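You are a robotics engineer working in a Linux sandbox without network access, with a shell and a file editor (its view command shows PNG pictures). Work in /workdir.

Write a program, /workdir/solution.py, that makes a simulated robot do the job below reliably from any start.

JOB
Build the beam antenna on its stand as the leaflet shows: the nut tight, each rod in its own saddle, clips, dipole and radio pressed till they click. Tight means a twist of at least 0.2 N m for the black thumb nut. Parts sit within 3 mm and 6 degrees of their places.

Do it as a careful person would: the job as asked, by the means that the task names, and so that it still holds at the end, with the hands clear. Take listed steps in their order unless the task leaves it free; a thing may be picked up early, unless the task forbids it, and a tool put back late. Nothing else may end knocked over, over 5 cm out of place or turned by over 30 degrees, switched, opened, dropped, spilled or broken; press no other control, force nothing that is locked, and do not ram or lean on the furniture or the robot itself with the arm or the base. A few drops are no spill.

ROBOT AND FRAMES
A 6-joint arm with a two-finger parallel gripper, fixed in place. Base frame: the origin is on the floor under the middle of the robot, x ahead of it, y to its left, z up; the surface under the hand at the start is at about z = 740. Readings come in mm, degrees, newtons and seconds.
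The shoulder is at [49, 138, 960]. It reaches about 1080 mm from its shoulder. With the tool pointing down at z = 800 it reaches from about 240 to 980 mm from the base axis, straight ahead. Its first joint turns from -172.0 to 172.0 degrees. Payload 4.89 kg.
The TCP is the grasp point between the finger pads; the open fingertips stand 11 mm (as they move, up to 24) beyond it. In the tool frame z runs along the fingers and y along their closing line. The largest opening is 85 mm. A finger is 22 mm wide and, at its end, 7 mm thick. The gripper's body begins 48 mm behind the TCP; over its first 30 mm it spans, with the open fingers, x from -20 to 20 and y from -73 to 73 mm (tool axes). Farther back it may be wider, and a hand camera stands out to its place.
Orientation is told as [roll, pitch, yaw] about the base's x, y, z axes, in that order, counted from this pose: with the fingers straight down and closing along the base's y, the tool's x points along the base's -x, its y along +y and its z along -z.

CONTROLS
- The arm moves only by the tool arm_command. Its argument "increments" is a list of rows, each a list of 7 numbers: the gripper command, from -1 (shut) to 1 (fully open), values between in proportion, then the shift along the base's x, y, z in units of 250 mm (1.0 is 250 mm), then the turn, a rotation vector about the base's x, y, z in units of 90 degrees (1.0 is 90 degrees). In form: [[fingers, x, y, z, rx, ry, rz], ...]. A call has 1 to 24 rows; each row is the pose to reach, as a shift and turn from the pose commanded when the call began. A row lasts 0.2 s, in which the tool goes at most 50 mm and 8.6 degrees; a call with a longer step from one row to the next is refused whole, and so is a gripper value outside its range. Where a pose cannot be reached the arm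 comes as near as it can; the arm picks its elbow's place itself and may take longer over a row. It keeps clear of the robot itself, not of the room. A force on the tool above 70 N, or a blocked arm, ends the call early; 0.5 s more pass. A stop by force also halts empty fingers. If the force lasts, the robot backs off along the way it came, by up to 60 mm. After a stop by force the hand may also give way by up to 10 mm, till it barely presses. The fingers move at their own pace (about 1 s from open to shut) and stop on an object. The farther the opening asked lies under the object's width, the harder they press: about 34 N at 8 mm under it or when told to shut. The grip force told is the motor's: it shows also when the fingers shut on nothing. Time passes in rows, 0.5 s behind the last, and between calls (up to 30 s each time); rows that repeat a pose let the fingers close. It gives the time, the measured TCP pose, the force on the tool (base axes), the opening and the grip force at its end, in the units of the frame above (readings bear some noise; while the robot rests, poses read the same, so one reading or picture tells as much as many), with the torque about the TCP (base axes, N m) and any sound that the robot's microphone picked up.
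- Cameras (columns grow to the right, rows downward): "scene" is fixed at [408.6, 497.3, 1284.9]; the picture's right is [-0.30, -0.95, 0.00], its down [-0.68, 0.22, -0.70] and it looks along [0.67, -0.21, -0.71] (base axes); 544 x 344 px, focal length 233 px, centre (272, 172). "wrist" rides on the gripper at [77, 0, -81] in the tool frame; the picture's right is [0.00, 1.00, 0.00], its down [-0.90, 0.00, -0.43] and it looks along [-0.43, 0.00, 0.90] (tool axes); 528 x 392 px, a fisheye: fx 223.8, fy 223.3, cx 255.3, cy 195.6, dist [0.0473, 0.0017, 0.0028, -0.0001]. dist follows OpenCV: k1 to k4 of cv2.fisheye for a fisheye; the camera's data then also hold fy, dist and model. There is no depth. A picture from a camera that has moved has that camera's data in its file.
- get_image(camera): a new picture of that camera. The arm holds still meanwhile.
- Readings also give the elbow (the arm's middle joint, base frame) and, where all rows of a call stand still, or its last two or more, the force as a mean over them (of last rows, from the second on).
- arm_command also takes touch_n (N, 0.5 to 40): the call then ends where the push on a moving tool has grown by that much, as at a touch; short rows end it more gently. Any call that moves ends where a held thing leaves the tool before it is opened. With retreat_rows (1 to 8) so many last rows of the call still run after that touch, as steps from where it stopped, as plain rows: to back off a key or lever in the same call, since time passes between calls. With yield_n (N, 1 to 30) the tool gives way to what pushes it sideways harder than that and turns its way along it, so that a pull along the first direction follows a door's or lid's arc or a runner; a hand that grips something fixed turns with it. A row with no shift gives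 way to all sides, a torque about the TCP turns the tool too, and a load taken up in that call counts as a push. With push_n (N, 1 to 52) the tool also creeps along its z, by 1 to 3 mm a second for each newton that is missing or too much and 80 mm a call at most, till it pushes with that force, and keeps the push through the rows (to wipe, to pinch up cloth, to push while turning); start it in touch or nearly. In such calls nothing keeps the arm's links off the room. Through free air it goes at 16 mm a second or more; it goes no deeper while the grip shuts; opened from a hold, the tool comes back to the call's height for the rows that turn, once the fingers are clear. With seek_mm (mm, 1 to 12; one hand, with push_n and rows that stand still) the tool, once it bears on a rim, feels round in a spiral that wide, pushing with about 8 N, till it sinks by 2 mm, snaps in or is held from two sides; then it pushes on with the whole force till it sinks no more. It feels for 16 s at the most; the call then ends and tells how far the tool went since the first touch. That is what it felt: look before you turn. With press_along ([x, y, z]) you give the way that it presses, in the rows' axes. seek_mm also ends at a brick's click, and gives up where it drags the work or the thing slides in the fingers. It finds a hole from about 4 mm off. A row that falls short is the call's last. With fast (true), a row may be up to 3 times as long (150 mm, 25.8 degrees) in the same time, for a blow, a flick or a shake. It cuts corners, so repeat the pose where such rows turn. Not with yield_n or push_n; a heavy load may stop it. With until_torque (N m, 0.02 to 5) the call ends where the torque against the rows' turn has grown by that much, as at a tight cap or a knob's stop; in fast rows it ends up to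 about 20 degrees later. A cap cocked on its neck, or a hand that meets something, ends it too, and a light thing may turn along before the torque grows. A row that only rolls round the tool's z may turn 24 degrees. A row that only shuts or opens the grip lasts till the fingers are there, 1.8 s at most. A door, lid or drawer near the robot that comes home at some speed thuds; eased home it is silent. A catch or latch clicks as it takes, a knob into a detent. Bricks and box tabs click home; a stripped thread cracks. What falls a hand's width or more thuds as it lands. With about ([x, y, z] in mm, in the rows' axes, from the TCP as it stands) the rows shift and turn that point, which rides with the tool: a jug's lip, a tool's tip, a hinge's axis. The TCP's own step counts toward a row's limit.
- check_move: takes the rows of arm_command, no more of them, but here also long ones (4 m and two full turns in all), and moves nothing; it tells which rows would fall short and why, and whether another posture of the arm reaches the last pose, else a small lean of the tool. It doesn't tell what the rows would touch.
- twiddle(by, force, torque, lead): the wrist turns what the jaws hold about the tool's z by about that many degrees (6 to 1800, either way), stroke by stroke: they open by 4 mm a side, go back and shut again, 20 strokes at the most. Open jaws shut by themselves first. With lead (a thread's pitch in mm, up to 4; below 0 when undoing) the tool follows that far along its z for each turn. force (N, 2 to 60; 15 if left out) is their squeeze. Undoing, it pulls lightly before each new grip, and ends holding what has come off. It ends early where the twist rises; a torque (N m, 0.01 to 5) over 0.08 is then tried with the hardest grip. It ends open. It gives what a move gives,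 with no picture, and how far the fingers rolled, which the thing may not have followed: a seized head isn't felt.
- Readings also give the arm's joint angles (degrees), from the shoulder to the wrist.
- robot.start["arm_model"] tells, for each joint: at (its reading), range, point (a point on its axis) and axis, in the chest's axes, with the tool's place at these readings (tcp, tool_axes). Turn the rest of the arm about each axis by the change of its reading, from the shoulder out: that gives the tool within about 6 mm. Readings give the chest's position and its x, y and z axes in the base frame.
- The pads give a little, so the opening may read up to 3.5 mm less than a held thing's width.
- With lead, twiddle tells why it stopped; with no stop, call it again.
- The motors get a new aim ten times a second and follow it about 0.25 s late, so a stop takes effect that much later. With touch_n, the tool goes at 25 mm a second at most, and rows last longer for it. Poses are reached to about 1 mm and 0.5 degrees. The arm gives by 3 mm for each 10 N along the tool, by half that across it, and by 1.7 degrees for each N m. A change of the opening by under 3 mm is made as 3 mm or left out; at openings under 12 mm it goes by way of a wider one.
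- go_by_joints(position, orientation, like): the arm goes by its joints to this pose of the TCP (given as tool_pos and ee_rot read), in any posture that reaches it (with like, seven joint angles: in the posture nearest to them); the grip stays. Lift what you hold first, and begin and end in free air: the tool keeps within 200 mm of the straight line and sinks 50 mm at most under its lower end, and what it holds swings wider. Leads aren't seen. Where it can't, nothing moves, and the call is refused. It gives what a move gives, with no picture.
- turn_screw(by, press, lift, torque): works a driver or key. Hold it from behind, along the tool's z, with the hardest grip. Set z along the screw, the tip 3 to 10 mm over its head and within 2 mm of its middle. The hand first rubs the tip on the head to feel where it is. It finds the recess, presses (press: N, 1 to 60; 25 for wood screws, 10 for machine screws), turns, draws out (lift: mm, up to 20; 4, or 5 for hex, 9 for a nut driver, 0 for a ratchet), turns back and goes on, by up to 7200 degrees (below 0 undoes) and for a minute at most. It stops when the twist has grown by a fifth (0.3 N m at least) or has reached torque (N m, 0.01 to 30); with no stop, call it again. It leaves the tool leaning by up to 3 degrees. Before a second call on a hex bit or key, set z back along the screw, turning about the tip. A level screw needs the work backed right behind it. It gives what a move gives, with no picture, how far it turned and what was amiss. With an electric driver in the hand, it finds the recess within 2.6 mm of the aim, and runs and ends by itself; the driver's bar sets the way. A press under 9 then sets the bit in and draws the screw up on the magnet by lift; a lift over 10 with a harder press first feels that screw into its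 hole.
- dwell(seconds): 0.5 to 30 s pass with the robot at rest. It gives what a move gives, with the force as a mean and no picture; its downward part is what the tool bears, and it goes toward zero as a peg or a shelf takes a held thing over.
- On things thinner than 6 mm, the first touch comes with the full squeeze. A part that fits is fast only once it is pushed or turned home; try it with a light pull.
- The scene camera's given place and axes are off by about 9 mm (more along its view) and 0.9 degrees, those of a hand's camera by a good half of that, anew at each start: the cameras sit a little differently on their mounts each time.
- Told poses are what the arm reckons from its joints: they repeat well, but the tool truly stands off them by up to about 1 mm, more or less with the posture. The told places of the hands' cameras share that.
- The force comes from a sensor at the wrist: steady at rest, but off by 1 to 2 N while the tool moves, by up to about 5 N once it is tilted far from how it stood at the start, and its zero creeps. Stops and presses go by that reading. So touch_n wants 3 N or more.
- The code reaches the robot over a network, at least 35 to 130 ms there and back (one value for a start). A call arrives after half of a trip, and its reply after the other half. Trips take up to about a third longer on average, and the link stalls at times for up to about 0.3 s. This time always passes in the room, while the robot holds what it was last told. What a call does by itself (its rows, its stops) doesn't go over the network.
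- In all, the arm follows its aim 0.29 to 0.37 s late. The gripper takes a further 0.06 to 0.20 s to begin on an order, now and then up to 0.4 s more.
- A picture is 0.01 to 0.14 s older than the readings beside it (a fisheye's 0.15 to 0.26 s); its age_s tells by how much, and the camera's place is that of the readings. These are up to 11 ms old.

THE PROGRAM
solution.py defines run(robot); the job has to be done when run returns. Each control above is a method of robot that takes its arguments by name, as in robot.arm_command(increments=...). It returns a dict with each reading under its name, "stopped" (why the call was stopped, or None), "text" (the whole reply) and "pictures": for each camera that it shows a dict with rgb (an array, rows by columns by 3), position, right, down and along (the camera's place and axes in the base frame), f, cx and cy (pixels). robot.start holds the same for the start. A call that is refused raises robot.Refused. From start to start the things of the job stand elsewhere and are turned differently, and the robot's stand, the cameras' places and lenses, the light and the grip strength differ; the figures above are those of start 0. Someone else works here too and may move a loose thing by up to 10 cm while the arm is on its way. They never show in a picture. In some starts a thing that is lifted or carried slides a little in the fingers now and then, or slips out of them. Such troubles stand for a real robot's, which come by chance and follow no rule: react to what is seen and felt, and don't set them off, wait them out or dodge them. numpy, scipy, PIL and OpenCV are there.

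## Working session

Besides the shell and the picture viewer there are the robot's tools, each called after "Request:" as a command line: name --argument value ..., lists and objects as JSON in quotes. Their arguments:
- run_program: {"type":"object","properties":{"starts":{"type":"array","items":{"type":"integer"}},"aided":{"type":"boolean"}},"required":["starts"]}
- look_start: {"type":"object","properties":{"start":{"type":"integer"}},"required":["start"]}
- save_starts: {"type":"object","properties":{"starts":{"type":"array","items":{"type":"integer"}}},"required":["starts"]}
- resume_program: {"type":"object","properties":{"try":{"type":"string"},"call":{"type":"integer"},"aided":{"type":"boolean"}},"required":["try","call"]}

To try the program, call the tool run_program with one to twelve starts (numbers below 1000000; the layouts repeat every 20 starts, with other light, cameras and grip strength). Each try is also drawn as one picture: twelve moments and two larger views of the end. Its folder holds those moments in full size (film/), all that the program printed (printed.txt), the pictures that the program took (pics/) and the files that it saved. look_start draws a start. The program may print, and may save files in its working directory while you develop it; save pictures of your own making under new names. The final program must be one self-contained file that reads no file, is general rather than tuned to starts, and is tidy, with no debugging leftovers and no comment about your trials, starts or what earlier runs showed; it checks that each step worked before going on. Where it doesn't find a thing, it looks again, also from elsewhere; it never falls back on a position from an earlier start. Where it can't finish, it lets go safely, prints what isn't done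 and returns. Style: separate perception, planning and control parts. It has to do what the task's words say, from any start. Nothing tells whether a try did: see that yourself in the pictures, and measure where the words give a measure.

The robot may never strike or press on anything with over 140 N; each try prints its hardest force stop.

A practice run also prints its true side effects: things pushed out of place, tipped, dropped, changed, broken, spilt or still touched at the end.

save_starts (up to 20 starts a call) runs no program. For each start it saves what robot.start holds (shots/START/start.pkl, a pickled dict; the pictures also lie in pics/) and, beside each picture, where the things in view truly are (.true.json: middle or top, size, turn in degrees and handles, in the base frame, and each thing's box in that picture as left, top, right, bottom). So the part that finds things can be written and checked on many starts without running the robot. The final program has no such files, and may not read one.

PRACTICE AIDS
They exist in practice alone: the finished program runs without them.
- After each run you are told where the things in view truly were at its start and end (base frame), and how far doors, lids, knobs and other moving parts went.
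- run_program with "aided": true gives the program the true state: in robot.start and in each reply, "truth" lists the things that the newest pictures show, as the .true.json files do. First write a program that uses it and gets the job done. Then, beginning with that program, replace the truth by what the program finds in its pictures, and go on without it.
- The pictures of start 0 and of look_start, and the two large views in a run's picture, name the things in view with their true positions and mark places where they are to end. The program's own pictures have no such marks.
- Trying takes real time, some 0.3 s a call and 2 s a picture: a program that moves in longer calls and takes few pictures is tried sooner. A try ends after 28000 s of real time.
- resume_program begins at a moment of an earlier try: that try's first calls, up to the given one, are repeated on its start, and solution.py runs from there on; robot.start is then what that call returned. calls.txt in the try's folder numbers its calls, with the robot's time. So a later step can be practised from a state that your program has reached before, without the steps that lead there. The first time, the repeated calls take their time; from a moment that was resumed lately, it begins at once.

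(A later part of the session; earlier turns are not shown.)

```bash
cd /workdir; cat src/60_arm.py src/62_survey.py src/64_hand.py
```

```text
# ----------------------------------------------------------------------------
# Control: moving the arm.
# ----------------------------------------------------------------------------

class Setback(Exception):
    """A step didn't go as planned; it may be tried again."""


def tool_pose(reply):
    pose = shift(*reply["tool_pos"])
    pose[:3, :3] = Rotation.from_euler("xyz", reply["ee_rot"], degrees=True).as_matrix()
    return pose @ DOWN


class Arm:
    """The robot's controls in terms of poses."""

    ROWS = 20
    GIVE = 0.3               # mm that the arm gives for each newton along the tool

    def __init__(self, robot, mount):
        self.robot, self.mount = robot, mount
        self.reach = Reach(robot.start)
        self.asked_opening = FULL_OPENING
        self.clicks = 0
        self._note(robot.start)
        self.aim = self.pose     # the pose that the motors were last given

    def _note(self, reply):
        self.pose, self.opening = tool_pose(reply), reply["width"]
        self.force = np.array(reply["contact_force"], float)
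        self.stop = (reply.get("stopped") or "").split("; the commanded")[0]
        heard = [line for line in reply.get("text", "").splitlines() if line.startswith("heard")]
        self.clicks += any("snap" in line or "click" in line for line in heard)

    def _call(self, control, **arguments):
        try:
            reply = control(**arguments)
        except self.robot.Refused as refusal:
            raise Setback(f"a move was refused ({refusal})") from refusal
        self._note(reply)
        if not self.stop and "out of reach" in reply["text"]:
            self.stop = "out of reach"

    def _row(self, pose, opening):
        rotation = untwist(pose @ inverse(self.aim))[3:]
        fingers = float(np.clip(2 * opening / FULL_OPENING - 1, -1, 1))
        return [fingers, *((pose - self.aim)[:3, 3] / 250).tolist(), *(rotation / 90).tolist()]

    def follow(self, poses, openings=None, **options):
        """Runs through poses, a row each; tells whether nothing stopped the arm."""
        steps = list(zip(poses, openings or [self.asked_opening] * len(poses)))
        for first in range(0, len(steps), self.ROWS):
            batch = steps[first:first + self.ROWS]
            self._call(self.robot.arm_command, increments=[self._row(*step) for step in batch], **options)
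            self.aim, self.asked_opening = batch[-1]
            if self.stop:
                self.aim = self.pose
                return False
        return True

    def _legs(self, corners, step, turn_step):
        poses = [self.aim]
        for corner in corners:
            poses += self.reach.line(poses[-1], corner, step, turn_step)
        return poses[1:]

    def travel(self, *corners, pace=36.0):
        """Goes through free air by straight legs."""
        poses = self._legs(corners, pace, 7.0)
        arrived = self.follow(poses + poses[-1:] * 2) and near(self.pose, self.aim, 4.0, 2.0)
        trust = 0.3 if near(self.pose, self.aim, 1.2, 0.8) else 1.0
        self.aim = self.aim @ twist(trust * untwist(inverse(self.aim) @ self.pose))
        if not arrived:
            raise Setback(self.stop or "the arm didn't get where it was sent")

    def feel(self, *corners, force=5.0, pace=4.0):
        """Goes slowly by straight legs; tells whether it touched something on the way."""
        return not self.follow(self._legs(corners, pace, 3.0), touch_n=force)

    def set_opening(self, opening):
        self.follow([self.aim], [max(opening, 0.0)])

    def open_wide(self):
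        if self.asked_opening < FULL_OPENING:
            self.set_opening(FULL_OPENING)

    def press(self, force, rows=6, **options):
        """Pushes straight down with a force."""
        if self.follow([self.aim] * rows, push_n=force, press_along=[0.0, 0.0, -1.0], **options):
            self.aim = raised(self.aim, (self.pose - self.aim)[2, 3] - self.GIVE * self.force[2])

    def rolling(self, angle, sink=0.0):
        """Rows that roll the tool about its own axis, as it sinks along it."""
        count = math.ceil(abs(angle) / 20)
        return [self.aim @ upright(0, 0, sink * k / count, angle * k / count) for k in range(1, count + 1)]

    def twiddle(self, **options):
        self._call(self.robot.twiddle, **options)
        self.aim, self.asked_opening = self.pose, self.opening

    def look(self):
        picture = self.robot.get_image(camera="wrist")["pictures"]["wrist"]
        return View(picture, self.mount, self.pose, self.opening)


# ----------------------------------------------------------------------------
# Control: carrying the camera about.
# ----------------------------------------------------------------------------

OVERVIEW_Z = BENCH_Z + 310
SWEEP = ((570, 0), (570, 400), (780, 330), (780, 0), (440, 220), (640, -220), (600, 580), (860, 170))
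CALIBRATION = ((-90, 210, 80), (-90, 120, 0), (0, 120, 0), (90, 120, 0), (90, 210, 80), (0, 230, -110))


class Surveyor:
    """Takes the pictures from which the scene is known."""

    def __init__(self, arm, scene, hand):
        self.arm, self.scene, self.hand = arm, scene, hand
        self.rounds = 0

    def look_from(self, x, y, z):
        """Looks down, with the fingers open, from as near to a place as the arm reaches."""
        arm = self.arm
        target = arm.reach.within(hand_at(x, y, z), 0.99)
        height = max(z, arm.aim[2, 3])
        arm.travel(*(raised(pose, height - pose[2, 3]) for pose in (arm.aim, target)), target, pace=45)
        arm.open_wide()
        return arm.look()

    def _viewpoints(self, parts):
        """Places to look from: round the places where parts were lost, then over the whole bench."""
        close = [part.lost_at + offset for part in parts if part.lost_at is not None
                 for offset in ((0, -90), (0, 90), (110, 0))]
        offset = 45 * np.array([math.sin(2 * self.rounds), math.sin(3 * self.rounds)])
        self.rounds += 1
        return [*close, *(SWEEP + offset)]

    def survey(self):
        """Looks over the bench till the stand and all loose parts are found, or all of it is seen."""
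        scene, overviews, searched = self.scene, [], 0
        for spot in self._viewpoints(scene.mislaid()):
            overviews.append(self.look_from(*spot, OVERVIEW_Z))
            if scene.stand is None and len(overviews) >= 4:
                self._calibrate(overviews)
            if scene.stand is not None and len(overviews) >= 2:
                scene.search(overviews[searched:], overviews)
                searched = len(overviews)
                if not scene.mislaid():
                    break
        if scene.stand is None:
            raise Setback("the stand isn't to be seen")
        scene.bench = scene.bench or Bench(scene.stand[:2, 3])
        scene.bench.add(overviews, scene.things())
        if scene.mislaid():
            scene.mirages.clear()

    def hunt(self, part):
        """Seeks a part that may lie in any way: from above by its colour, then from close by its shape."""
        scene, stains, tried = self.scene, [], [np.full(3, np.inf)]
        seat = scene.goal(part)[:3, 3]
        if part.lost_at is None:
            part.lost_at = scene.stand[:2, 3]
        elif np.linalg.norm(seat[:2] - part.lost_at) < 40 and self._look_close(part, seat):
            return
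        for spot in self._viewpoints([part]):
            stains.append(Stain(self.look_from(*spot, OVERVIEW_Z), part.kind, scene.things()))
            suspects = scene.suspects(stains, part) if len(stains) >= 3 else ()
            fresh = (point for point in suspects if np.linalg.norm(tried - point, axis=1).min() > 40)
            for point in itertools.islice(fresh, 1):
                tried.append(point)
                if self._look_close(part, point):
                    return

    def _look_close(self, part, point):
        """Whether a lost part is found near a point; if it shows off to one side, it is looked at there."""
        for _ in range(2):
            views = list(self.hand.views_round(point, part.kind))
            if len(views) < 2 or self.scene.landed(views, part):
                break
            pose = self.scene.identify(views, part.kind, point)
            if pose is None:
                break
            aim, point = point, middle_of(part.kind, pose)
            if np.linalg.norm(point - aim) < 30 + size_of(part.kind) / 3:
                part.pose = pose
                break
        return part.pose is not None

    def _calibrate(self, overviews):
        """Looks at the stand from several sides and heights, to learn its place and the camera's."""
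        sightings = [(view, find_stand(view, view.tool[:2, 3], 380)) for view in overviews]
        sightings = [(view, pose) for view, pose in sightings if pose is not None]
        if not sightings:
            return
        views = [view for view, _ in sightings]
        stand = fit_mount(views, [pose for _, pose in sightings]).pose
        for yaw, height, aside in CALIBRATION:
            self.arm.travel(hand_at(*stand[:2, 3], BENCH_Z + height, yaw) @ shift(-35, aside), pace=45)
            view = self.arm.look()
            pose = find_stand(view, stand[:2, 3], 80)
            if pose is not None:
                poses = [stand] * len(views) + [pose]
                views.append(view)
                stand = fit_mount(views, poses).pose
        if len(views) >= 5:
            self.scene.stand = toward_pin(views, stand)

    def antenna_views(self):
        """Pictures from above both halves of the boom."""
        places = apply(self.scene.goal(self.scene.boom), [(-95, 0, 0), (95, 0, 0)])
        return [self.look_from(x - 50, y, BENCH_Z + 200) for x, y, _ in places]


# ----------------------------------------------------------------------------
# Control: taking, carrying and letting go.
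# ----------------------------------------------------------------------------

class Hand:
    """The gripper and what it holds."""

    def __init__(self, arm, scene, planner):
        self.arm, self.scene, self.planner = arm, scene, planner
        self.part = None     # the part in the hand,
        self.held = None     # its pose in the tool frame,
        self.width = None    # its width between the fingers,
        self.refuge = None   # and a pose at which it can be set down

    def clutter(self):
        return Clutter(self.scene.things([self.part]))

    def tool_for(self, pose):
        """The tool's pose that brings the held part to a pose."""
        return pose @ inverse(self.held)

    def gap(self, pose):
        """How far the held part stands above a pose."""
        return (self.arm.pose @ self.held - pose)[2, 3]

    def grips(self):
        return self.arm.opening > self.arm.asked_opening + 2.5 and "left the tool" not in self.arm.stop

    def go(self, target):
        """Takes the hand, with what it holds, to a pose by a clear way."""
        solids = hand_solids(self.arm.opening)
        if self.part:
            solids += placed(self.part.kind.solids, self.held)
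        self.arm.travel(*self.planner.route(self.arm.aim, target, solids, self.clutter()))

    def views_round(self, point, kind):
        """Yields slanting pictures of a place from up to four sides, from as low as a kind and the things there allow."""
        arm = self.arm
        things = points_of(self.scene.things())
        top = things[np.linalg.norm((things - point)[:, :2], axis=1) < 150, 2].max(initial=BENCH_Z)
        height = max(top + 40, point[2] + 65 + 0.6 * size_of(kind))
        for yaw in (45, -45, -135, 135):
            above = hand_at(*point[:2], height, arm.reach.posture(hand_at(*point))[0] + yaw)
            for aside in (0.45, 0.2, -0.2, -0.6, 0.9, -1.1, 1.3):
                tool = above @ shift(aside * (height - point[2]))
                if arm.reach.allows(tool) and self.scene.bench.open_at(placed(hand_solids(0), tool)):
                    self.go(tool)
                    arm.open_wide()
                    yield arm.look()
                    break

    def pick(self, part, way, refuge=None):
        """Takes a part up, after a last look at it."""
        arm, scene = self.arm, self.scene
        part.pose = way.source
        views = []
        if slant(part.pose @ way.grip) > 20:
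            views = list(itertools.islice(self.views_round(middle_of(part.kind, part.pose), part.kind), 2))
        planned = way.source @ way.grip
        arm.set_opening(way.opening)
        self.go(backed(planned, way.back))
        trouble = self._grasp(part, way, views)
        if trouble:
            arm.set_opening(way.opening)
            arm.travel(backed(planned, way.back), pace=15)
            self.planner.shunned.append(planned)
            part.lose(way.source, part.tumbled)
            raise Setback(f"the {part.kind.name} {trouble}")
        tool = part.pose @ way.grip
        miss = (inverse(tool) @ arm.pose)[:3, 3] * (1, 0, 1)
        self.part, self.held, self.width = part, inverse(way.grip @ shift(*miss)), way.pinch.width
        self.refuge = part.pose if refuge is None else refuge
        if arm.feel(backed(arm.aim, 16), force=12) or not self.grips():
            raise Setback(f"the {part.kind.name} didn't come up")
        if angle_between(tool[:3, 2], -UP) > 5:
            arm.travel(backed(tool, way.back), pace=15)

    def _grasp(self, part, way, views):
        """Shuts the fingers on a part; tells what went wrong, if anything."""
        arm = self.arm
        if way.back > Planner.LOOK_BACK:
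            arm.travel(backed(part.pose @ way.grip, Planner.LOOK_BACK), pace=15)
        if not self.scene.refit(views or [arm.look()], part):
            self.scene.mirages.append((part.kind, part.pose))
            return "isn't where it was seen"
        tool = part.pose @ way.grip
        if arm.feel(backed(tool, 25), tool) and distance(arm.pose, tool) > 2.5:
            return "can't be reached: something is in the way"
        arm.set_opening(way.pinch.width - 10)
        return "isn't between the fingers" if abs(arm.opening - way.pinch.width + 1.0) > 3.0 else None

    def drag(self, part, drag):
        """Drags a part into the open; after that its place isn't known."""
        arm, opening = self.arm, drag.width + Planner.LET_GO
        arm.set_opening(opening)
        self.go(backed(drag.landing, Planner.LOOK_BACK))
        if not arm.feel(backed(drag.landing, 25), drag.landing):
            arm.feel(drag.start)
            arm.set_opening(0.0)
            arm.feel(raised(drag.end, 1.5), force=10)
            arm.set_opening(opening)
            arm.travel(drag.end, pace=12)
        part.lose(arm.aim)
        arm.travel(backed(arm.aim, Planner.LOOK_BACK), pace=15)

    def look_at_held(self):
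        """Takes a picture and notes from it how the part now sits between the fingers."""
        view = self.arm.look()
        fit = fit_held(view, self.part.kind, self.held)
        if not (self.grips() and fit.good(0.45, 10)):
            raise Setback(f"the {self.part.kind.name} doesn't sit right in the fingers")
        self.held = fit.pose
        return view

    def let_go(self, pose):
        arm = self.arm
        self.part.pose, self.part = pose, None
        arm.set_opening(self.width + Planner.LET_GO)
        arm.travel(backed(arm.aim, 12), backed(arm.aim, Planner.LOOK_BACK), pace=15)

    def set_down(self):
        """Puts the held part on its refuge."""
        self.go(raised(self.tool_for(self.refuge), 20))
        fit = fit_held(self.arm.look(), self.part.kind, self.held)
        if fit.good(0.45, 10):
            self.held = fit.pose
        self.arm.travel(raised(self.tool_for(self.refuge), 12), pace=5)
        self.arm.feel(raised(self.tool_for(self.refuge), -3), force=3, pace=2)
        if not self.grips():
            raise Setback(f"the {self.part.kind.name} slipped out")
        self.let_go(self.refuge)

    def empty(self):
        """After a setback: sets down what the hand still holds, or notes that it has lost it."""
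        if not self.part:
            return
        self.arm.set_opening(self.width - 10)
        if self.grips():
            self.set_down()
        else:
            self.part.lose(self.arm.pose)
            self.part = None
```

```bash
cd /workdir; cat src/20_shapes.py src/30_camera.py
```

```text
# ----------------------------------------------------------------------------
# The kit and the hand. A part's origin is the middle of its underside (a
# rod's: the middle of its axis); x runs along the boom, towards its short rods.
# ----------------------------------------------------------------------------

BENCH_Z = 740.0
HEAD_Z = 55.0                # the stand's head, which bears the boom
STUD_Z = 78.5
PIN_X = 19.0
BAR_Z = 15.0                 # heights on the boom
GROOVE_Z = 18.0
SADDLE_Z = 24.0
PAD_X, PAD_Z = -95.0, 17.0
SADDLE_X = {"red": -150.0, "yellow": -40.0, "green": 42.0, "blue": 96.0, "purple": 150.0}
ROD_LENGTH = {"red": 168.0, "yellow": 146.0, "green": 138.0, "blue": 130.0, "purple": 122.0}
ROD_REST_Z = 19.5            # a rod's axis over the bench, on the rod rest
HOLDER_Z = 17.0              # the radio's holder
DIPOLE_Z = 20.0
NUT_START = 5.0              # so high over its seat the nut meets the thread
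FULL_OPENING = 85.0


@dataclass(frozen=True, eq=False)
class Kind:
    """What a part looks like and how it may lie."""
    name: str
    solids: list
    look: str                # the colour by which it is first spotted
    period: float            # it is the same after this turn about z; 0 if it is round
    rests: tuple             # the poses in which it can lie on the bench, the most upright first
    proof: float = 0.8       # so much of its outline must be seen to believe in it
    heights: tuple = (0.0,)  # it is first sought upright at these heights over the bench


def rest(height, x=0.0, y=0.0):
    return shift(z=height) @ turn(x, y)


def disc(x, z, radius, look):
    return post(x, 0, (z - 0.01, z + 0.01), radius, look)


def boom_solids():
    solids = [block((-168, 168), (-10, 10), (0, BAR_Z)),
              block((PAD_X - 17, PAD_X + 17), (-10, 10), (BAR_Z, PAD_Z)),
              disc(0, BAR_Z, 3.3, "dark"), disc(PIN_X, BAR_Z, 2.7, "dark")]
    for x in SADDLE_X.values():
        solids.append(block((x - 4, x + 4), (-10, 10), (BAR_Z, GROOVE_Z), look="dark"))
        for side in (1, -1):
            solids += [block((x + 3.4 * side, x + 14 * side), (-10, 10), (BAR_Z, SADDLE_Z), look="dark"),
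                       post(x + 9 * side, 0, (SADDLE_Z, SADDLE_Z + 5), 2, "dark")]
    return solids + [post(PAD_X + 10 * side, 0, (PAD_Z, PAD_Z + 7), 2.5) for side in (1, -1)]


def rod_kind(colour):
    half = ROD_LENGTH[colour] / 2 - 0.5
    solids = [bar((-half, half), 0, 2.9, colour), bar((12.6, 26), 0, 5.8, colour),
              bar((-26, -12.6), 0, 5.8, colour)]
    return Kind(colour + " rod", solids, colour, 180, (rest(6),), heights=(ROD_REST_Z, 6.0))


STAND = Kind("stand", [block((-44.7, 44.7), (-39.7, 39.7), (2.4, 5.6), 2, "dark"), post(0, 0, (5, 51), 10),
                       block((-25.8, 25.8), (-11.8, 11.8), (51, HEAD_Z + 0.3), look="dark"),
                       post(0, 0, (HEAD_Z, STUD_Z), 3)], "dark", 180, ())
BOOM = Kind("boom", boom_solids(), "dark", 360, (rest(0), rest(10, x=90), rest(10, x=-90)))
NUT = Kind("nut", [post(0, 0, (3.7, 14.2), 13.8, "dark"), post(0, 0, (0, 3.7), 9, "dark")],
           "dark", 0, (rest(0), rest(14, y=90), rest(14, y=180)), 0.85)
RODS = {colour: rod_kind(colour) for colour in SADDLE_X}
CLIP = Kind("clip", [block((-13.8, 13.8), (-7.85, 7.85), (0.5, 13), 2, "orange"),
                     disc(9, 0.5, 2, "dark"), disc(-9, 0.5, 2, "dark")],
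            "orange", 180, (rest(0), rest(8, x=90), rest(14, y=90), rest(13, x=180)), 0.65)
DIPOLE = Kind("dipole", [block((-16.9, 16.9), (-13.9, 13.9), (0, DIPOLE_Z), 3, "plain"),
                         bar((14, 77.6), 11.3, 2.6, "brass"), bar((-77.6, -14), 11.3, 2.6, "brass"),
                         disc(0, DIPOLE_Z + 0.3, 5.3, "brass"), disc(10, 0, 2.8, "dark"), disc(-10, 0, 2.8, "dark")],
              "brass", 180, (rest(0), rest(17, y=90), rest(DIPOLE_Z, y=180)), 0.62)
RADIO = Kind("radio", [post(0, 0, (6.8, 39.3), 9.7, "teal"), post(0, 0, (4.8, 6.8), 9.8, "dark"),
                       post(0, 0, (0, 4.8), 9.7, "teal"), post(0, 0, (39.3, 42), 7.5),
                       disc(0, 42.2, 4.85, "dark"), post(0, 0, (-9, 0), 2.7)],
             "teal", 0, (rest(10, y=90),), 0.72, (HOLDER_Z,))
ROD_REST = [block((-85, 85), y, (0, z), look="wood") for y, z in (((-50, 50), 10), ((39, 47), 21), ((-47, -39), 21))]
HOLDER = [post(0, 0, (0, HOLDER_Z), 29, "wood")]

# The leaflet's order, with each part's seat on the boom.
SEATS = ([(BOOM, shift()), (NUT, shift(z=BAR_Z))]
         + [(RODS[colour], shift(x, 0, GROOVE_Z + 2.7)) for colour, x in SADDLE_X.items()]
         + [(CLIP, shift(x, 0, SADDLE_Z - 1)) for x in SADDLE_X.values()]
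         + [(DIPOLE, shift(PAD_X, 0, PAD_Z)), (RADIO, shift(PAD_X, 0, PAD_Z + DIPOLE_Z))])


def finger_length(opening):
    """How far the fingertips stand beyond the TCP; they swing back as they open."""
    return float(np.interp(opening, (0, 17, 30, 50, 70, 85), (24.6, 24.1, 23.3, 20.6, 15.9, 11.0)))


def hand_solids(opening, with_camera=True):
    """The hand in the tool frame."""
    tip, inner = finger_length(opening), opening / 2
    solids = [block((-20, 20), (-73, 73), (-78, -48)), post(0, 0, (-260, -72), 41)]
    for side in (1, -1):
        solids += [block((-11, 11), (side * inner, side * (inner + 7)), (tip - 38, tip)),
                   block((-8, 8), (side * (inner + 7), side * (inner + 15)), (tip - 38, tip - 4)),
                   block((-19, 19), (side * (inner + 3), side * (inner + 20)), (-48, tip - 36)),
                   block((-15, 15), (side * (inner + 15), side * min(inner + 42, 73)), (-48, tip - 41))]
    if with_camera:
        solids += [block((40, 100), (-25, 25), (-125, -68)), block((-64, -35), (-25, 25), (-140, -78))]
    return solids


# ----------------------------------------------------------------------------
# Perception: the hand camera and the fitting of shapes to its pictures.
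# ----------------------------------------------------------------------------

class Mount:
    """Where the hand camera sits: as the robot tells it, and the fitted correction."""

    def __init__(self):
        self.error = np.zeros(6)
        self._told = []

    def tool(self, camera, reading):
        """The tool's pose that goes with a told camera pose, free of one reading's noise."""
        self._told.append(inverse(reading) @ camera)
        first = self._told[0]
        mean = np.mean([untwist(inverse(first) @ told) for told in self._told], axis=0)
        return camera @ inverse(first @ twist(mean))


def told_camera_pose(picture):
    pose = shift(*picture["position"])
    axes = np.array([picture["right"], picture["down"], picture["along"]], float).T
    left, _, right = np.linalg.svd(axes)
    pose[:3, :3] = left @ right
    return pose


class View:
    """One picture of the hand camera, with the hand as it stood."""

    def __init__(self, picture, mount, tool, opening):
        self.rgb = np.asarray(picture["rgb"], np.float32)
        self.mount, self.opening = mount, opening
        self.told = told_camera_pose(picture)
        self.tool = mount.tool(self.told, tool)
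        self.focal = np.array([picture["f"], picture.get("fy", picture["f"])], float)
        self.centre = np.array([picture["cx"], picture["cy"]], float)
        self.lens = np.r_[1.0, picture["dist"]][::-1]
        self.covers = placed(hand_solids(opening, with_camera=False), tool)
        self.white = self._white()

    def _white(self):
        """The colour of the grey bench, scaled to a mean of one."""
        rows, columns = self.rgb.shape[:2]
        pixels = self.rgb[rows // 6:rows // 2 + 30:3, columns // 5:-columns // 5:3].reshape(-1, 3)
        level = pixels.mean(1)
        tint = pixels / np.maximum(level, 1.0)[:, None]
        grey = (level > 45) & (level < 235) & (tint[:, 0] - tint[:, 2] < 0.22) & (np.ptp(tint, axis=1) < 0.4)
        return np.median(tint[grey], axis=0) if grey.sum() > 200 else np.ones(3, np.float32)

    def camera(self, error=None):
        return self.told @ twist(self.mount.error if error is None else error)

    @property
    def eye(self):
        return self.camera()[:3, 3]

    def project(self, points, error=None):
        camera = self.camera(error)
        local = (points - camera[:3, 3]) @ camera[:3, :3]
        off = np.maximum(np.hypot(local[..., 0], local[..., 1]), 1e-9)
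        angle = np.arctan2(off, local[..., 2])
        scale = angle * np.polyval(self.lens, angle ** 2) / off
        return self.centre + self.focal * local[..., :2] * scale[..., None]

    def ray(self, pixels):
        flat = (np.asarray(pixels, float) - self.centre) / self.focal
        bent = np.maximum(np.linalg.norm(flat, axis=-1, keepdims=True), 1e-9)
        angle = bent
        for _ in range(8):
            angle = bent / np.polyval(self.lens, angle ** 2)
        local = np.concatenate([flat * np.sin(angle) / bent, np.cos(angle)], axis=-1)
        return local @ self.camera()[:3, :3].T

    def framed(self, pixels, margin=6):
        rows, columns = self.rgb.shape[:2]
        inside = (pixels > margin).all(-1) & (pixels < np.array([columns, rows]) - margin).all(-1)
        return inside & (np.linalg.norm(pixels - self.centre, axis=-1) < 1.08 * self.focal[0])

    def shows(self, points, others=(), margin=1.5):
        """Which points lie in the picture with neither the hand nor other solids before them."""
        seen = self.framed(self.project(points))
        for solid in [*self.covers, *others]:
            seen &= ~solid.blocks(self.eye, points, margin)
        return seen

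    @cached_property
    def clear(self):
        """1 at the pixels in which the hand hides nothing."""
        rows, columns = self.rgb.shape[:2]
        pixels = np.stack(np.meshgrid(np.arange(1.5, columns, 4), np.arange(1.5, rows, 4)), -1)
        clear = self.shows(self.eye + 400 * self.ray(pixels.reshape(-1, 2)))
        return cv2.resize(clear.reshape(pixels.shape[:2]).astype(np.uint8), (columns, rows),
                          interpolation=cv2.INTER_NEAREST)

    def sample(self, pixels, smooth=cv2.INTER_CUBIC):
        """White-balanced colours at a 2-D array of pixel positions."""
        pixels = pixels.astype(np.float32)
        return cv2.remap(self.rgb, pixels[..., 0], pixels[..., 1], smooth,
                         borderMode=cv2.BORDER_REPLICATE) / self.white


# Across the outline of a thing, this mix of red, green and blue falls outwards.
EDGE_MIX = {
    "dark": (-0.3, -0.5, -0.2),
    "orange": (1.0, -0.5, -0.5),
    "red": (1.0, -0.8, -0.2),
    "yellow": (0.4, 0.6, -1.0),
    "green": (-0.8, 1.0, -0.2),
    "blue": (-0.7, -0.3, 1.0),
    "purple": (0.3, -1.0, 0.7),
    "teal": (-1.0, 0.5, 0.5),
    "brass": (0.6, 0.4, -1.0),
    "plain": (0.3, 0.5, 0.2),
}
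EDGE_STEP = 0.5


class Outline:
    """A shape's visible outline in one view, and the edges found across it."""

    def __init__(self, view, solids, pose, reach, others=()):
        self.view = view
        self.points, tangents, outs, self.looks = self._visible(solids, pose, others)
        self.count = len(self.points)
        if not self.count:
            return
        world = apply(pose, self.points)
        self.pixels = view.project(world)
        along = unit(view.project(world + 0.2 * tangents @ pose[:3, :3].T) - self.pixels)
        normals = np.c_[-along[:, 1], along[:, 0]]
        outward = view.project(world + 0.2 * outs @ pose[:3, :3].T) - self.pixels
        self.normals = normals * np.where((normals * outward).sum(1) < 0, -1, 1)[:, None]
        self._scan(along, reach)

    def _visible(self, solids, pose, others):
        eye = apply(inverse(pose), self.view.eye)
        step = max(1.2, np.linalg.norm(eye) / 110)
        pieces = [(solid.look, *solid.contour(eye, step)) for solid in solids if solid.look]
        looks = np.concatenate([[piece[0]] * len(piece[1]) for piece in pieces])
        points, tangents, outs = (np.vstack([piece[k] for piece in pieces]) for k in (1, 2, 3))
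        sight = unit(points - eye)
        aside = unit(np.cross(sight, tangents))
        aside *= np.sign((aside * outs).sum(1))[:, None]
        beside = points + 0.6 * step * aside
        seen = self.view.shows(apply(pose, points), others)
        seen &= np.linalg.norm(np.cross(sight, tangents), axis=1) > 0.3
        for solid in solids:
            seen &= ~solid.blocks(eye, points - 0.8 * sight, -0.2)
            alike = looks == solid.look
            seen[alike] &= ~solid.blocks(eye, (beside + 150 * sight)[alike])
        return points[seen], tangents[seen], outs[seen], looks[seen]

    def _scan(self, along, reach):
        """Measures how steeply each point's colour falls along its normal."""
        self.offsets = np.arange(-reach - 3, reach + 3 + EDGE_STEP / 2, EDGE_STEP)
        line = self.pixels[:, None] + self.offsets[None, :, None] * self.normals[:, None]
        colours = sum(self.view.sample(line + side * along[:, None]) for side in (-0.8, 0, 0.8)) / 3
        signal = np.einsum("nkc,nc->nk", colours, np.array([EDGE_MIX[look] for look in self.looks]))
        fall = -ndimage.gaussian_filter1d(signal, 0.7 / EDGE_STEP, axis=1, order=1, mode="nearest")
        plain = self.looks == "plain"
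        fall[plain] = np.abs(fall[plain])
        level = ndimage.uniform_filter1d(colours.mean(2), 7, axis=1, mode="nearest")
        self.fall = fall / EDGE_STEP
        self.strength = np.clip(self.fall / (0.09 * level + 3.0), 0, None)

    def support(self, moves):
        """How well edges bear out the outline when its points move so far along their normals."""
        index = np.rint((moves - self.offsets[0]) / EDGE_STEP).astype(int)
        found = np.tanh(self.strength)[np.arange(self.count), np.clip(index, 0, len(self.offsets) - 1)]
        return (found * (index >= 0) * (index < len(self.offsets))).sum(-1)

    def edges(self, reach):
        """For each point, the offset of the best edge within reach and how sure it is."""
        left, middle, right = self.fall[:, :-2], self.fall[:, 1:-1], self.fall[:, 2:]
        offsets, strength = self.offsets[1:-1], self.strength[:, 1:-1]
        peak = (middle >= left) & (middle > right) & (np.abs(offsets) <= reach)
        best = np.argmax(peak * strength * np.exp(-(offsets / reach) ** 2), axis=1)
        pick = np.arange(self.count), best
        bend = np.minimum(left[pick] - 2 * middle[pick] + right[pick], -1e-6)
        found = offsets[best] + EDGE_STEP * np.clip(0.5 * (left[pick] - right[pick]) / bend, -1, 1)
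        return found, peak[pick] * np.clip((strength[pick] - 0.3) / 0.7, 0, 1)

    def across(self, pose, error=None):
        """How far another pose or mount error moves the points along their normals."""
        return ((self.view.project(apply(pose, self.points), error) - self.pixels) * self.normals).sum(1)

    def slopes(self, pose):
        moves = [self.across(pose @ twist(0.05 * axis)) for axis in np.eye(6)]
        return (moves - self.across(pose)).T / 0.05

    def mount_slopes(self, pose):
        moves = [self.across(pose, self.view.mount.error + 0.05 * axis) for axis in np.eye(6)]
        return (moves - self.across(pose)).T / 0.05


@dataclass
class Fit:
    pose: np.ndarray
    share: float
    count: int

    def good(self, share=0.5, count=15):
        return self.share >= share and self.count >= count


def edge_weights(found, sure, tolerance):
    return sure / (1 + (found / tolerance) ** 2) ** 2


def search_pose(views, solids, pose, spans, others=()):
    """Tries a grid of poses; spans gives the half range of each of the six freedoms."""
    outlines = [o for o in (Outline(view, solids, pose, 14, others) for view in views) if o.count]
    if not outlines:
        return pose
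    slopes = [outline.slopes(pose) for outline in outlines]
    pixels_per_unit = np.maximum(np.percentile(np.abs(np.vstack(slopes)), 90, axis=0), 1e-3)
    axes = [np.linspace(-span, span, 1 + 2 * min(math.ceil(span * rate), 8))
            for span, rate in zip(spans, pixels_per_unit)]
    steps = np.stack(np.meshgrid(*axes, indexing="ij"), -1).reshape(-1, 6)
    scores = sum(outline.support(steps @ slope.T) for outline, slope in zip(outlines, slopes))
    return pose @ twist(steps[np.argmax(scores)])


def refine_pose(views, solids, pose, freedom, others=(), anchor=None):
    """Fits a shape to the edges; freedom is the spread allowed about the anchor's six axes."""
    anchor = pose if anchor is None else anchor
    stiffness = 1 / np.maximum(freedom, 1e-3) ** 2
    share, count = 0.0, 0
    for reach in (3.0, 2.5, 2.0, 1.5, 1.5):
        outlines = [o for o in (Outline(view, solids, pose, reach, others) for view in views) if o.count]
        if not outlines:
            return Fit(pose, 0.0, 0)
        found, sure = np.hstack([outline.edges(reach) for outline in outlines])
        slopes = np.vstack([outline.slopes(pose) for outline in outlines])
        slopes = np.c_[slopes, np.ones(len(slopes))]
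        prior, off = np.r_[stiffness, 1 / 0.3 ** 2], np.r_[untwist(inverse(anchor) @ pose), 0.0]
        step = np.zeros(7)
        for _ in range(4):
            weights = edge_weights(found - slopes @ step, sure, reach / 2) / 0.7 ** 2
            step = np.linalg.solve((slopes.T * weights) @ slopes + np.diag(prior),
                                   (slopes.T * weights) @ found - prior * off)
        pose = pose @ twist(step[:6])
        share, count = float(np.mean(sure * (np.abs(found - slopes @ step) < 0.9))), len(found)
    return Fit(pose, share, count)
```

```bash
cd /workdir; cat hooks.py dev.py show.sh lg.sh ev.sh res.sh
```

```text
# ---- dev hooks ----
import pickle as _pk, time as _tm, sys as _sys, base64 as _b64, zlib as _zl, traceback as _tb
np.set_printoptions(suppress=True,linewidth=200,precision=2)
_LOG=open('log.txt','w')
_N=[0,0]; _T0=_tm.process_time()
def log(*a): print(f'[{_N[0]} v{_N[1]} {_tm.process_time()-_T0:.0f}s]',*a,file=_LOG,flush=True)
def P(pose): return None if pose is None else np.r_[pose[:3,3],yaw_of(pose),angle_between(pose[:3,2],UP)].round(2)
def H(pose): return np.r_[pose[:3,3],heading(pose),angle_between(pose[:3,2],-UP)].round(2)
class _Spy:
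    def __init__(s,r): s.r=r; s.start=r.start; s.Refused=r.Refused
    def __getattr__(s,n):
        def f(**k):
            r=getattr(s.r,n)(**k); _N[0]+=1
            if n=='get_image': s.img=r; return r
            k2={a:b for a,b in k.items() if a not in('increments','press_along')}
            extra=[l for l in r['text'].split('\n') if not l.startswith(('time','tool_pos','ee_rot','contact_f','torque','width','gripper_f','joint','elbow','chest','mean force'))]
            if 'tool_pos' in r: log('   ',n[:7],len(k.get('increments',[])),k2 or '',H(tool_pose(r)),'F',np.array(r['contact_force']),'T',np.array(r['torque']),'w',r['width'],'t',r['time'],*extra)
            else: log(n,r['text'])
            return r
        return f
def _wrap(cls,name,before=None,after=None):
    old=getattr(cls,name) if cls else globals()[name]
    def f(*a,**k):
        x=before(*a,**k) if before else None
        r=old(*a,**k)
        if after: after(r,x,*a,**k)
        return r
    setattr(cls,name,f) if cls else globals().__setitem__(name,f)
_ai=Arm.__init__
Arm.__init__=lambda s,robot,mount: _ai(s,_Spy(robot),mount)
def _looked(v,x,s):
    _N[1]+=1; v.n=_N[1]
    _pk.dump(dict(pic=s.robot.img['pictures']['wrist'],tool=v.tool,opening=s.opening,error=s.mount.error.copy(),truth=s.robot.img.get('truth')),open(f'v{_N[1]:03d}.pkl','wb'))
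_wrap(Arm,'look',after=_looked)
_LAST=[None]
_wrap(None,'refine_pose',after=lambda r,*a,**k:_LAST.__setitem__(0,r))
def _sh(): return '%.2f/%d'%(_LAST[0].share,_LAST[0].count)
_wrap(None,'fit_held',after=lambda r,x,v,kind,held:log('held',untwist(inverse(held)@r.pose),'%.2f/%d'%(r.share,r.count)))
_wrap(Scene,'refit',lambda s,v,p:p.pose,lambda r,x,s,v,p:log('refit',r,P(p.pose),'was',P(x),_sh()))
_wrap(Scene,'seated',after=lambda r,x,s,v,p:log('seated',p.kind.name,r,untwist(inverse(p.pose)@_LAST[0].pose),_sh()))
_wrap(Scene,'refit_boom',after=lambda r,x,s,v:log('boom now',P(s.boom.pose),_sh()))
_wrap(Scene,'sighted_goal',after=lambda r,x,s,v,p,g,h:log('sighted',(r-g)[:3,3],round(wrap(yaw_of(r)-yaw_of(g)),2),_sh()))
_wrap(Hand,'gap',after=lambda r,x,s,g:log('gap %.2f'%r))
_wrap(Surveyor,'survey',lambda s:(log('SURVEY'),s.scene.missing())[1],lambda r,x,s:[log('found',p.kind.name,P(p.pose)) for p in x])
_wrap(Surveyor,'_calibrate',after=lambda r,x,s,o:log('calib',s.arm.mount.error,P(s.scene.stand)))
_si=Setback.__init__
def _sinit(s,m): _si(s,m); log('SETBACK',m)
Setback.__init__=_sinit
def save_state(b):
    sc=b.scene
    d=dict(error=b.arm.mount.error,told=b.arm.mount._told[:12],stand=sc.stand,parts=[(p.pose,p.mounted,p.fast) for p in sc.parts],fix={k:v[1] for k,v in sc.fixtures.items() if isinstance(k,str)},extra=[(next(i for i,(kk,_) in enumerate(SEATS) if kk.solids is v[0]),v[1]) for k,v in sc.fixtures.items() if not isinstance(k,str)],seats=[next(i for i,(_,st) in enumerate(SEATS) if st is p.seat) for p in sc.parts],
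           fingers=b.arm.asked_opening,lost=[p.lost_at for p in sc.parts],aim=b.arm.aim,bench=None if sc.bench is None else (sc.bench.corner,sc.bench.bare.astype(np.uint8)+2*sc.bench.used.astype(np.uint8)))
    open(f'state_{_N[0]}.txt','w').write(_b64.b64encode(_zl.compress(_pk.dumps(d))).decode())
def load_state(b,txt,n=0):
    d=_pk.loads(_zl.decompress(_b64.b64decode(txt))); sc=b.scene; _N[0]=n
    b.arm.mount.error=d['error']; b.arm.mount._told=d['told']; sc.stand=d['stand']
    if 'seats' in d: sc.parts=[sc.parts[i] for i in d['seats']]
    for p,(q,m,*f) in zip(sc.parts,d['parts']): p.pose,p.mounted,p.fast=q,m,(f or [m])[0]; p.tumbled=q is None
    for p,l in zip(sc.parts,d['lost'] if len(d['lost'])>1 else d['lost']*20): p.lost_at=l
    sc.fixtures={k:({'rest':ROD_REST,'holder':HOLDER}[k],v) for k,v in d['fix'].items()}
    for n,(i,q) in enumerate(d.get('extra',[])): sc.fixtures[n]=(SEATS[i][0].solids,q)
    b.arm.asked_opening=d['fingers']; b.arm.aim=d['aim']
    if d.get('bench'):
        o,room=d['bench']; sc.bench=Bench(o+700); sc.bench.bare=room%2>0; sc.bench.used=room>1; sc.bench.add([],sc.things())
for _n in ('_mount','_park','_tighten','_push_home'):
    _wrap(Builder,_n,lambda b,p,_n=_n:(log(_n[1:].upper(),p.kind.name,P(p.pose)),save_state(b)))
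_wrap(Hand,'pick',lambda s,p,w,refuge=None:log('way',w.pinch.point,w.pinch.closing,'open',w.opening,'back',w.back,H(w.source@w.grip),'>',H(w.goal@w.grip)))
_ARM=[None]
_wrap(Arm,'look',after=lambda r,x,s:_ARM.__setitem__(0,s))
_NAMES={'boom':'antenna boom','nut':'black thumb nut','clip':'orange rod clip','dipole':'white dipole block','radio':'teal link radio',**{c+' rod':c+' antenna rod' for c in RODS}}
def truth_of(kind,point=None):
    ts=[t for t in (_ARM[0].robot.img.get('truth') or []) if t['name'].startswith(_NAMES[kind.name]) or _NAMES[kind.name] in t['name']]
    if point is not None: ts=sorted(ts,key=lambda t:np.linalg.norm(np.array(t['centre'])-point))[:1]
    return [(t['centre'],t['yaw'],t['tilt']) for t in ts]
def _idd(r,x,s,vs,k,pt):
    f=_FT[0]
    log('IDENT',k.name,r is not None,[v.n for v in vs][:1],pt.round(),None if f.pose is None else (apply(f.pose,core_of(k)[0][:3,3]),f.pose[:3,2]),'%.2f/%d'%(f.share,f.count),'TRUTH',truth_of(k,pt))
_FT=[None]
_wrap(None,'fit_tumbled',after=lambda r,*a:_FT.__setitem__(0,r))
_wrap(Scene,'identify',after=_idd)
_wrap(Scene,'landed',after=lambda r,x,s,vs,p:log('IDENT' if r else 'not',p.kind.name,'ON SEAT',[v.n for v in vs],untwist(inverse(s.goal(p))@_LAST[0].pose),_sh(),'TRUTH',truth_of(p.kind,s.goal(p)[:3,3])))
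_B=[None]
_wrap(Builder,'build',lambda b:_B.__setitem__(0,b))
_wrap(Surveyor,'hunt',lambda s,p:(log('HUNT',p.kind.name,p.lost_at),save_state(_B[0]) if _B[0] else 0))
_wrap(Hand,'drag',lambda s,p,w:log('DRAG',p.kind.name,P(p.pose),H(w.start),(w.end-w.start)[:2,3],'w %.0f'%w.width,'slide' if w.landing is w.end else 'above'))
import pickle,sys,glob,os
for f in sorted(glob.glob('/workdir/src/[0-9]*.py')): exec(compile(open(f).read(),f,'exec'))
R0=np.diag([-1.,1,-1])
def tp(r):
    T=shift(*r['tool_pos']); T[:3,:3]=Rotation.from_euler('xyz',r['ee_rot'],degrees=True).as_matrix()@R0; return T
def overlay(view,items,scale=3,box=None,gam=.6,edges=True):
    im=(255*np.clip(view.rgb/255,0,1)**gam).astype(np.uint8)[:,:,::-1]
    outs=[Outline(view,s,p,2) for s,p in items]; outs=[o for o in outs if o.count]
    if box is None:
        px=np.vstack([o.pixels for o in outs]) if outs else np.array([[100,100],[400,300]]); lo=np.maximum(px.min(0)-10,0).astype(int); hi=(px.max(0)+10).astype(int); box=(*lo,*hi)
    im=cv2.resize(im[box[1]:box[3],box[0]:box[2]],None,fx=scale,fy=scale,interpolation=cv2.INTER_CUBIC)
    for o in outs:
        f,s=o.edges(1.5)
        for p,ff,ss in zip(o.pixels,f,s):
            q=((p-box[:2]+.5)*scale-.5)
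            cv2.circle(im,(int(round(q[0])),int(round(q[1]))),1,(0,255,0) if ss>.5 and abs(ff)<.9 else (0,0,255),-1)
    return im
def tile(ims,width=1700,name='/workdir/tmp/a.png'):
    rows=[];row=[];w=0
    for im in ims:
        if row and w+im.shape[1]>width: rows.append(row);row=[];w=0
        row.append(im);w+=im.shape[1]+3
    rows.append(row); out=np.zeros((sum(max(i.shape[0] for i in r)+3 for r in rows),max(sum(i.shape[1]+3 for i in r) for r in rows),3),np.uint8); y=0
    for r in rows:
        x=0
        for im in r: out[y:y+im.shape[0],x:x+im.shape[1]]=im; x+=im.shape[1]+3
        y+=max(i.shape[0] for i in r)+3
    cv2.imwrite(name,out)
def fitdims(views,build,dims,free,pose,freedom,mount=False,iters=8):
    dims=dict(dims)
    for it in range(iters):
        reach=3 if it<3 else 1.5
        A=[];F=[];S=[]
        sol=build(dims)
        for v in views:
            o=Outline(v,sol,pose,reach)
            if not o.count: continue
            f,s=o.edges(reach)
            own=np.argmin([np.abs(x.gap(o.points))+(0 if x.look else 9)+(o.looks!=x.look)*5 for x in sol],0)
            cols=[];base=o.points.copy()
            for k in free:
                d2=dict(dims);d2[k]+=.05;s2=build(d2);P=base.copy()
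                for i,(a,b) in enumerate(zip(sol,s2)):
                    m=own==i
                    if m.any(): P[m]=apply(b.pose,apply(inverse(a.pose),base[m])*(b.half+1e-9)/(a.half+1e-9))
                o.points=P; cols.append(o.across(pose)/.05); o.points=base
            A.append(np.c_[o.slopes(pose),o.mount_slopes(pose),np.ones(o.count),np.array(cols).T.reshape(o.count,-1)]);F.append(f);S.append(s)
        A=np.vstack(A);F=np.hstack(F);S=np.hstack(S)
        pr=1/np.r_[np.maximum(freedom,1e-3),[10 if mount else 1e-3]*6,.3,[2]*len(free)]**2; st=np.zeros(A.shape[1])
        for _ in range(5):
            w=edge_weights(F-A@st,S,reach/2)/.5**2; H=(A.T*w)@A+np.diag(pr); st=np.linalg.solve(H,(A.T*w)@F)
        pose=pose@twist(st[:6]); views[0].mount.error=views[0].mount.error+st[6:12]
        for k,x in zip(free,st[13:]): dims[k]+=x
    sd=np.sqrt(np.diag(np.linalg.inv(H))); r=(F-A@st)[S>.5]
    print('pose',untwist(pose).round(2),'mount',views[0].mount.error.round(2),sd[6:12].round(2) if mount else '','bias %.2f'%st[12],'mad %.2f'%np.median(abs(r)),len(r),len(F))
    print('  ',' '.join(f'{k}={dims[k]:.2f}({s:.2f})' for k,s in zip(free,sd[13:])))
    return dims,pose
NAMES={'boom':'antenna boom','nut':'black thumb nut','clip':'orange rod clip','dipole':'white dipole block','radio':'teal link radio','leaflet':'leaflet','stand':'x',**{c+' rod':c+' antenna rod' for c in RODS}}
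np.set_printoptions(suppress=True,linewidth=200,precision=2)
def LV(run,n,mount=None):
    d=pickle.load(open(glob.glob(f'/workdir/runs/{run}*/v{n:03d}.pkl')[0],'rb'))
    m=Mount(); m.error=d['error']; v=View(d['pic'],m,d['tool'],d['opening']); v.truth=d['truth']
    if mount is not None: v.mount=mount
    return v
def P(pose): return np.r_[pose[:3,3],yaw_of(pose),angle_between(pose[:3,2],UP)].round(2)
def H(pose): return np.r_[pose[:3,3],heading(pose),angle_between(pose[:3,2],-UP)].round(2)
def show(run,ns,box=(150,130,370,330),scale=2.5,gam=.7):
    ims=[]
    for n in ns:
        v=LV(run,n); im=(255*np.clip(v.rgb/255,0,1)**gam).astype(np.uint8)[box[1]:box[3],box[0]:box[2],::-1]
        im=cv2.resize(im,None,fx=scale,fy=scale,interpolation=cv2.INTER_CUBIC); cv2.putText(im,str(n),(3,18),0,.7,(0,255,255),2); ims.append(im)
    tile(ims)
def state(run,n=None):
    import base64,zlib
    fs=sorted(glob.glob(f'/workdir/runs/{run}*/state_*.txt'),key=lambda f:int(f.split('_')[-1][:-4])); fs=[f for f in fs if n is None or int(f.split('_')[-1][:-4])<=n]
    d=pickle.loads(zlib.decompress(base64.b64decode(open(fs[-1]).read()))); sc=Scene(); sc.stand=d['stand']
    if 'seats' in d: sc.parts=[sc.parts[i] for i in d['seats']]
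    for p,l in zip(sc.parts,d.get('lost',[]) if len(d.get('lost',[]))!=1 else d['lost']*20): p.lost_at=l
    for p,(q,m,*f) in zip(sc.parts,d['parts']): p.pose,p.mounted,p.fast=q,m,(f or [m])[0]
    sc.fixtures={k:({'rest':ROD_REST,'holder':HOLDER}[k],v) for k,v in d['fix'].items()}
    for n,(i,q) in enumerate(d.get('extra',[])): sc.fixtures[n]=(SEATS[i][0].solids,q)
    o,room=d['bench']; sc.bench=Bench(o+700); sc.bench.bare=room%2>0; sc.bench.used=room>1; sc.bench.add([],sc.things()); return sc
#!/bin/bash
cd /workdir; OMP_NUM_THREADS=1 python3 -c "exec(open('dev.py').read()); $1"
#!/bin/bash
# lg.sh run from to : compact log
cat /workdir/runs/$1*/log.txt | awk -v a=$2 -v b=$3 '{n=substr($1,2)+0; if(n>=a&&n<=b)print}' | grep -v STATE | sed -E "s/; the commanded pose now.*//; s/the force on the tool changed by as much as was asked/TOUCH/; s/arm_com//; s/ [0-9]+s\]/]/; s/ +/ /g; s/\[ /[/g; s/(0\.[0-9]{2})[0-9]+/\1/; s/'//g" | cut -c1-${4:-260}
#!/bin/bash
# ev.sh run [width] : events only
cat /workdir/runs/$1*/log.txt | grep -E "DROPPED|IDENT|SETBACK|GAVE|CRASH|PARK|DRAG|Error" | sed -E "s/; the commanded pose now.*//; s/ [0-9]+s\]/]/; s/array//g; s/ +/ /g; s/\[ /[/g; s/\.0\b//g; s/([0-9]\.[0-9])[0-9]+([], ])/\1\2/g; s/,//g" | cut -c1-${2:-200}
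#!/bin/bash
# res.sh run call devfile : build for resume_program; devfile uses resumed(robot)
cd /workdir; cat > tmp/_state.py <<F
def resumed(robot):
    b=Builder(robot); load_state(b,"$(cat runs/$1*/state_$2.txt)",$2); return b
F
./build.sh tmp/_state.py $3
```

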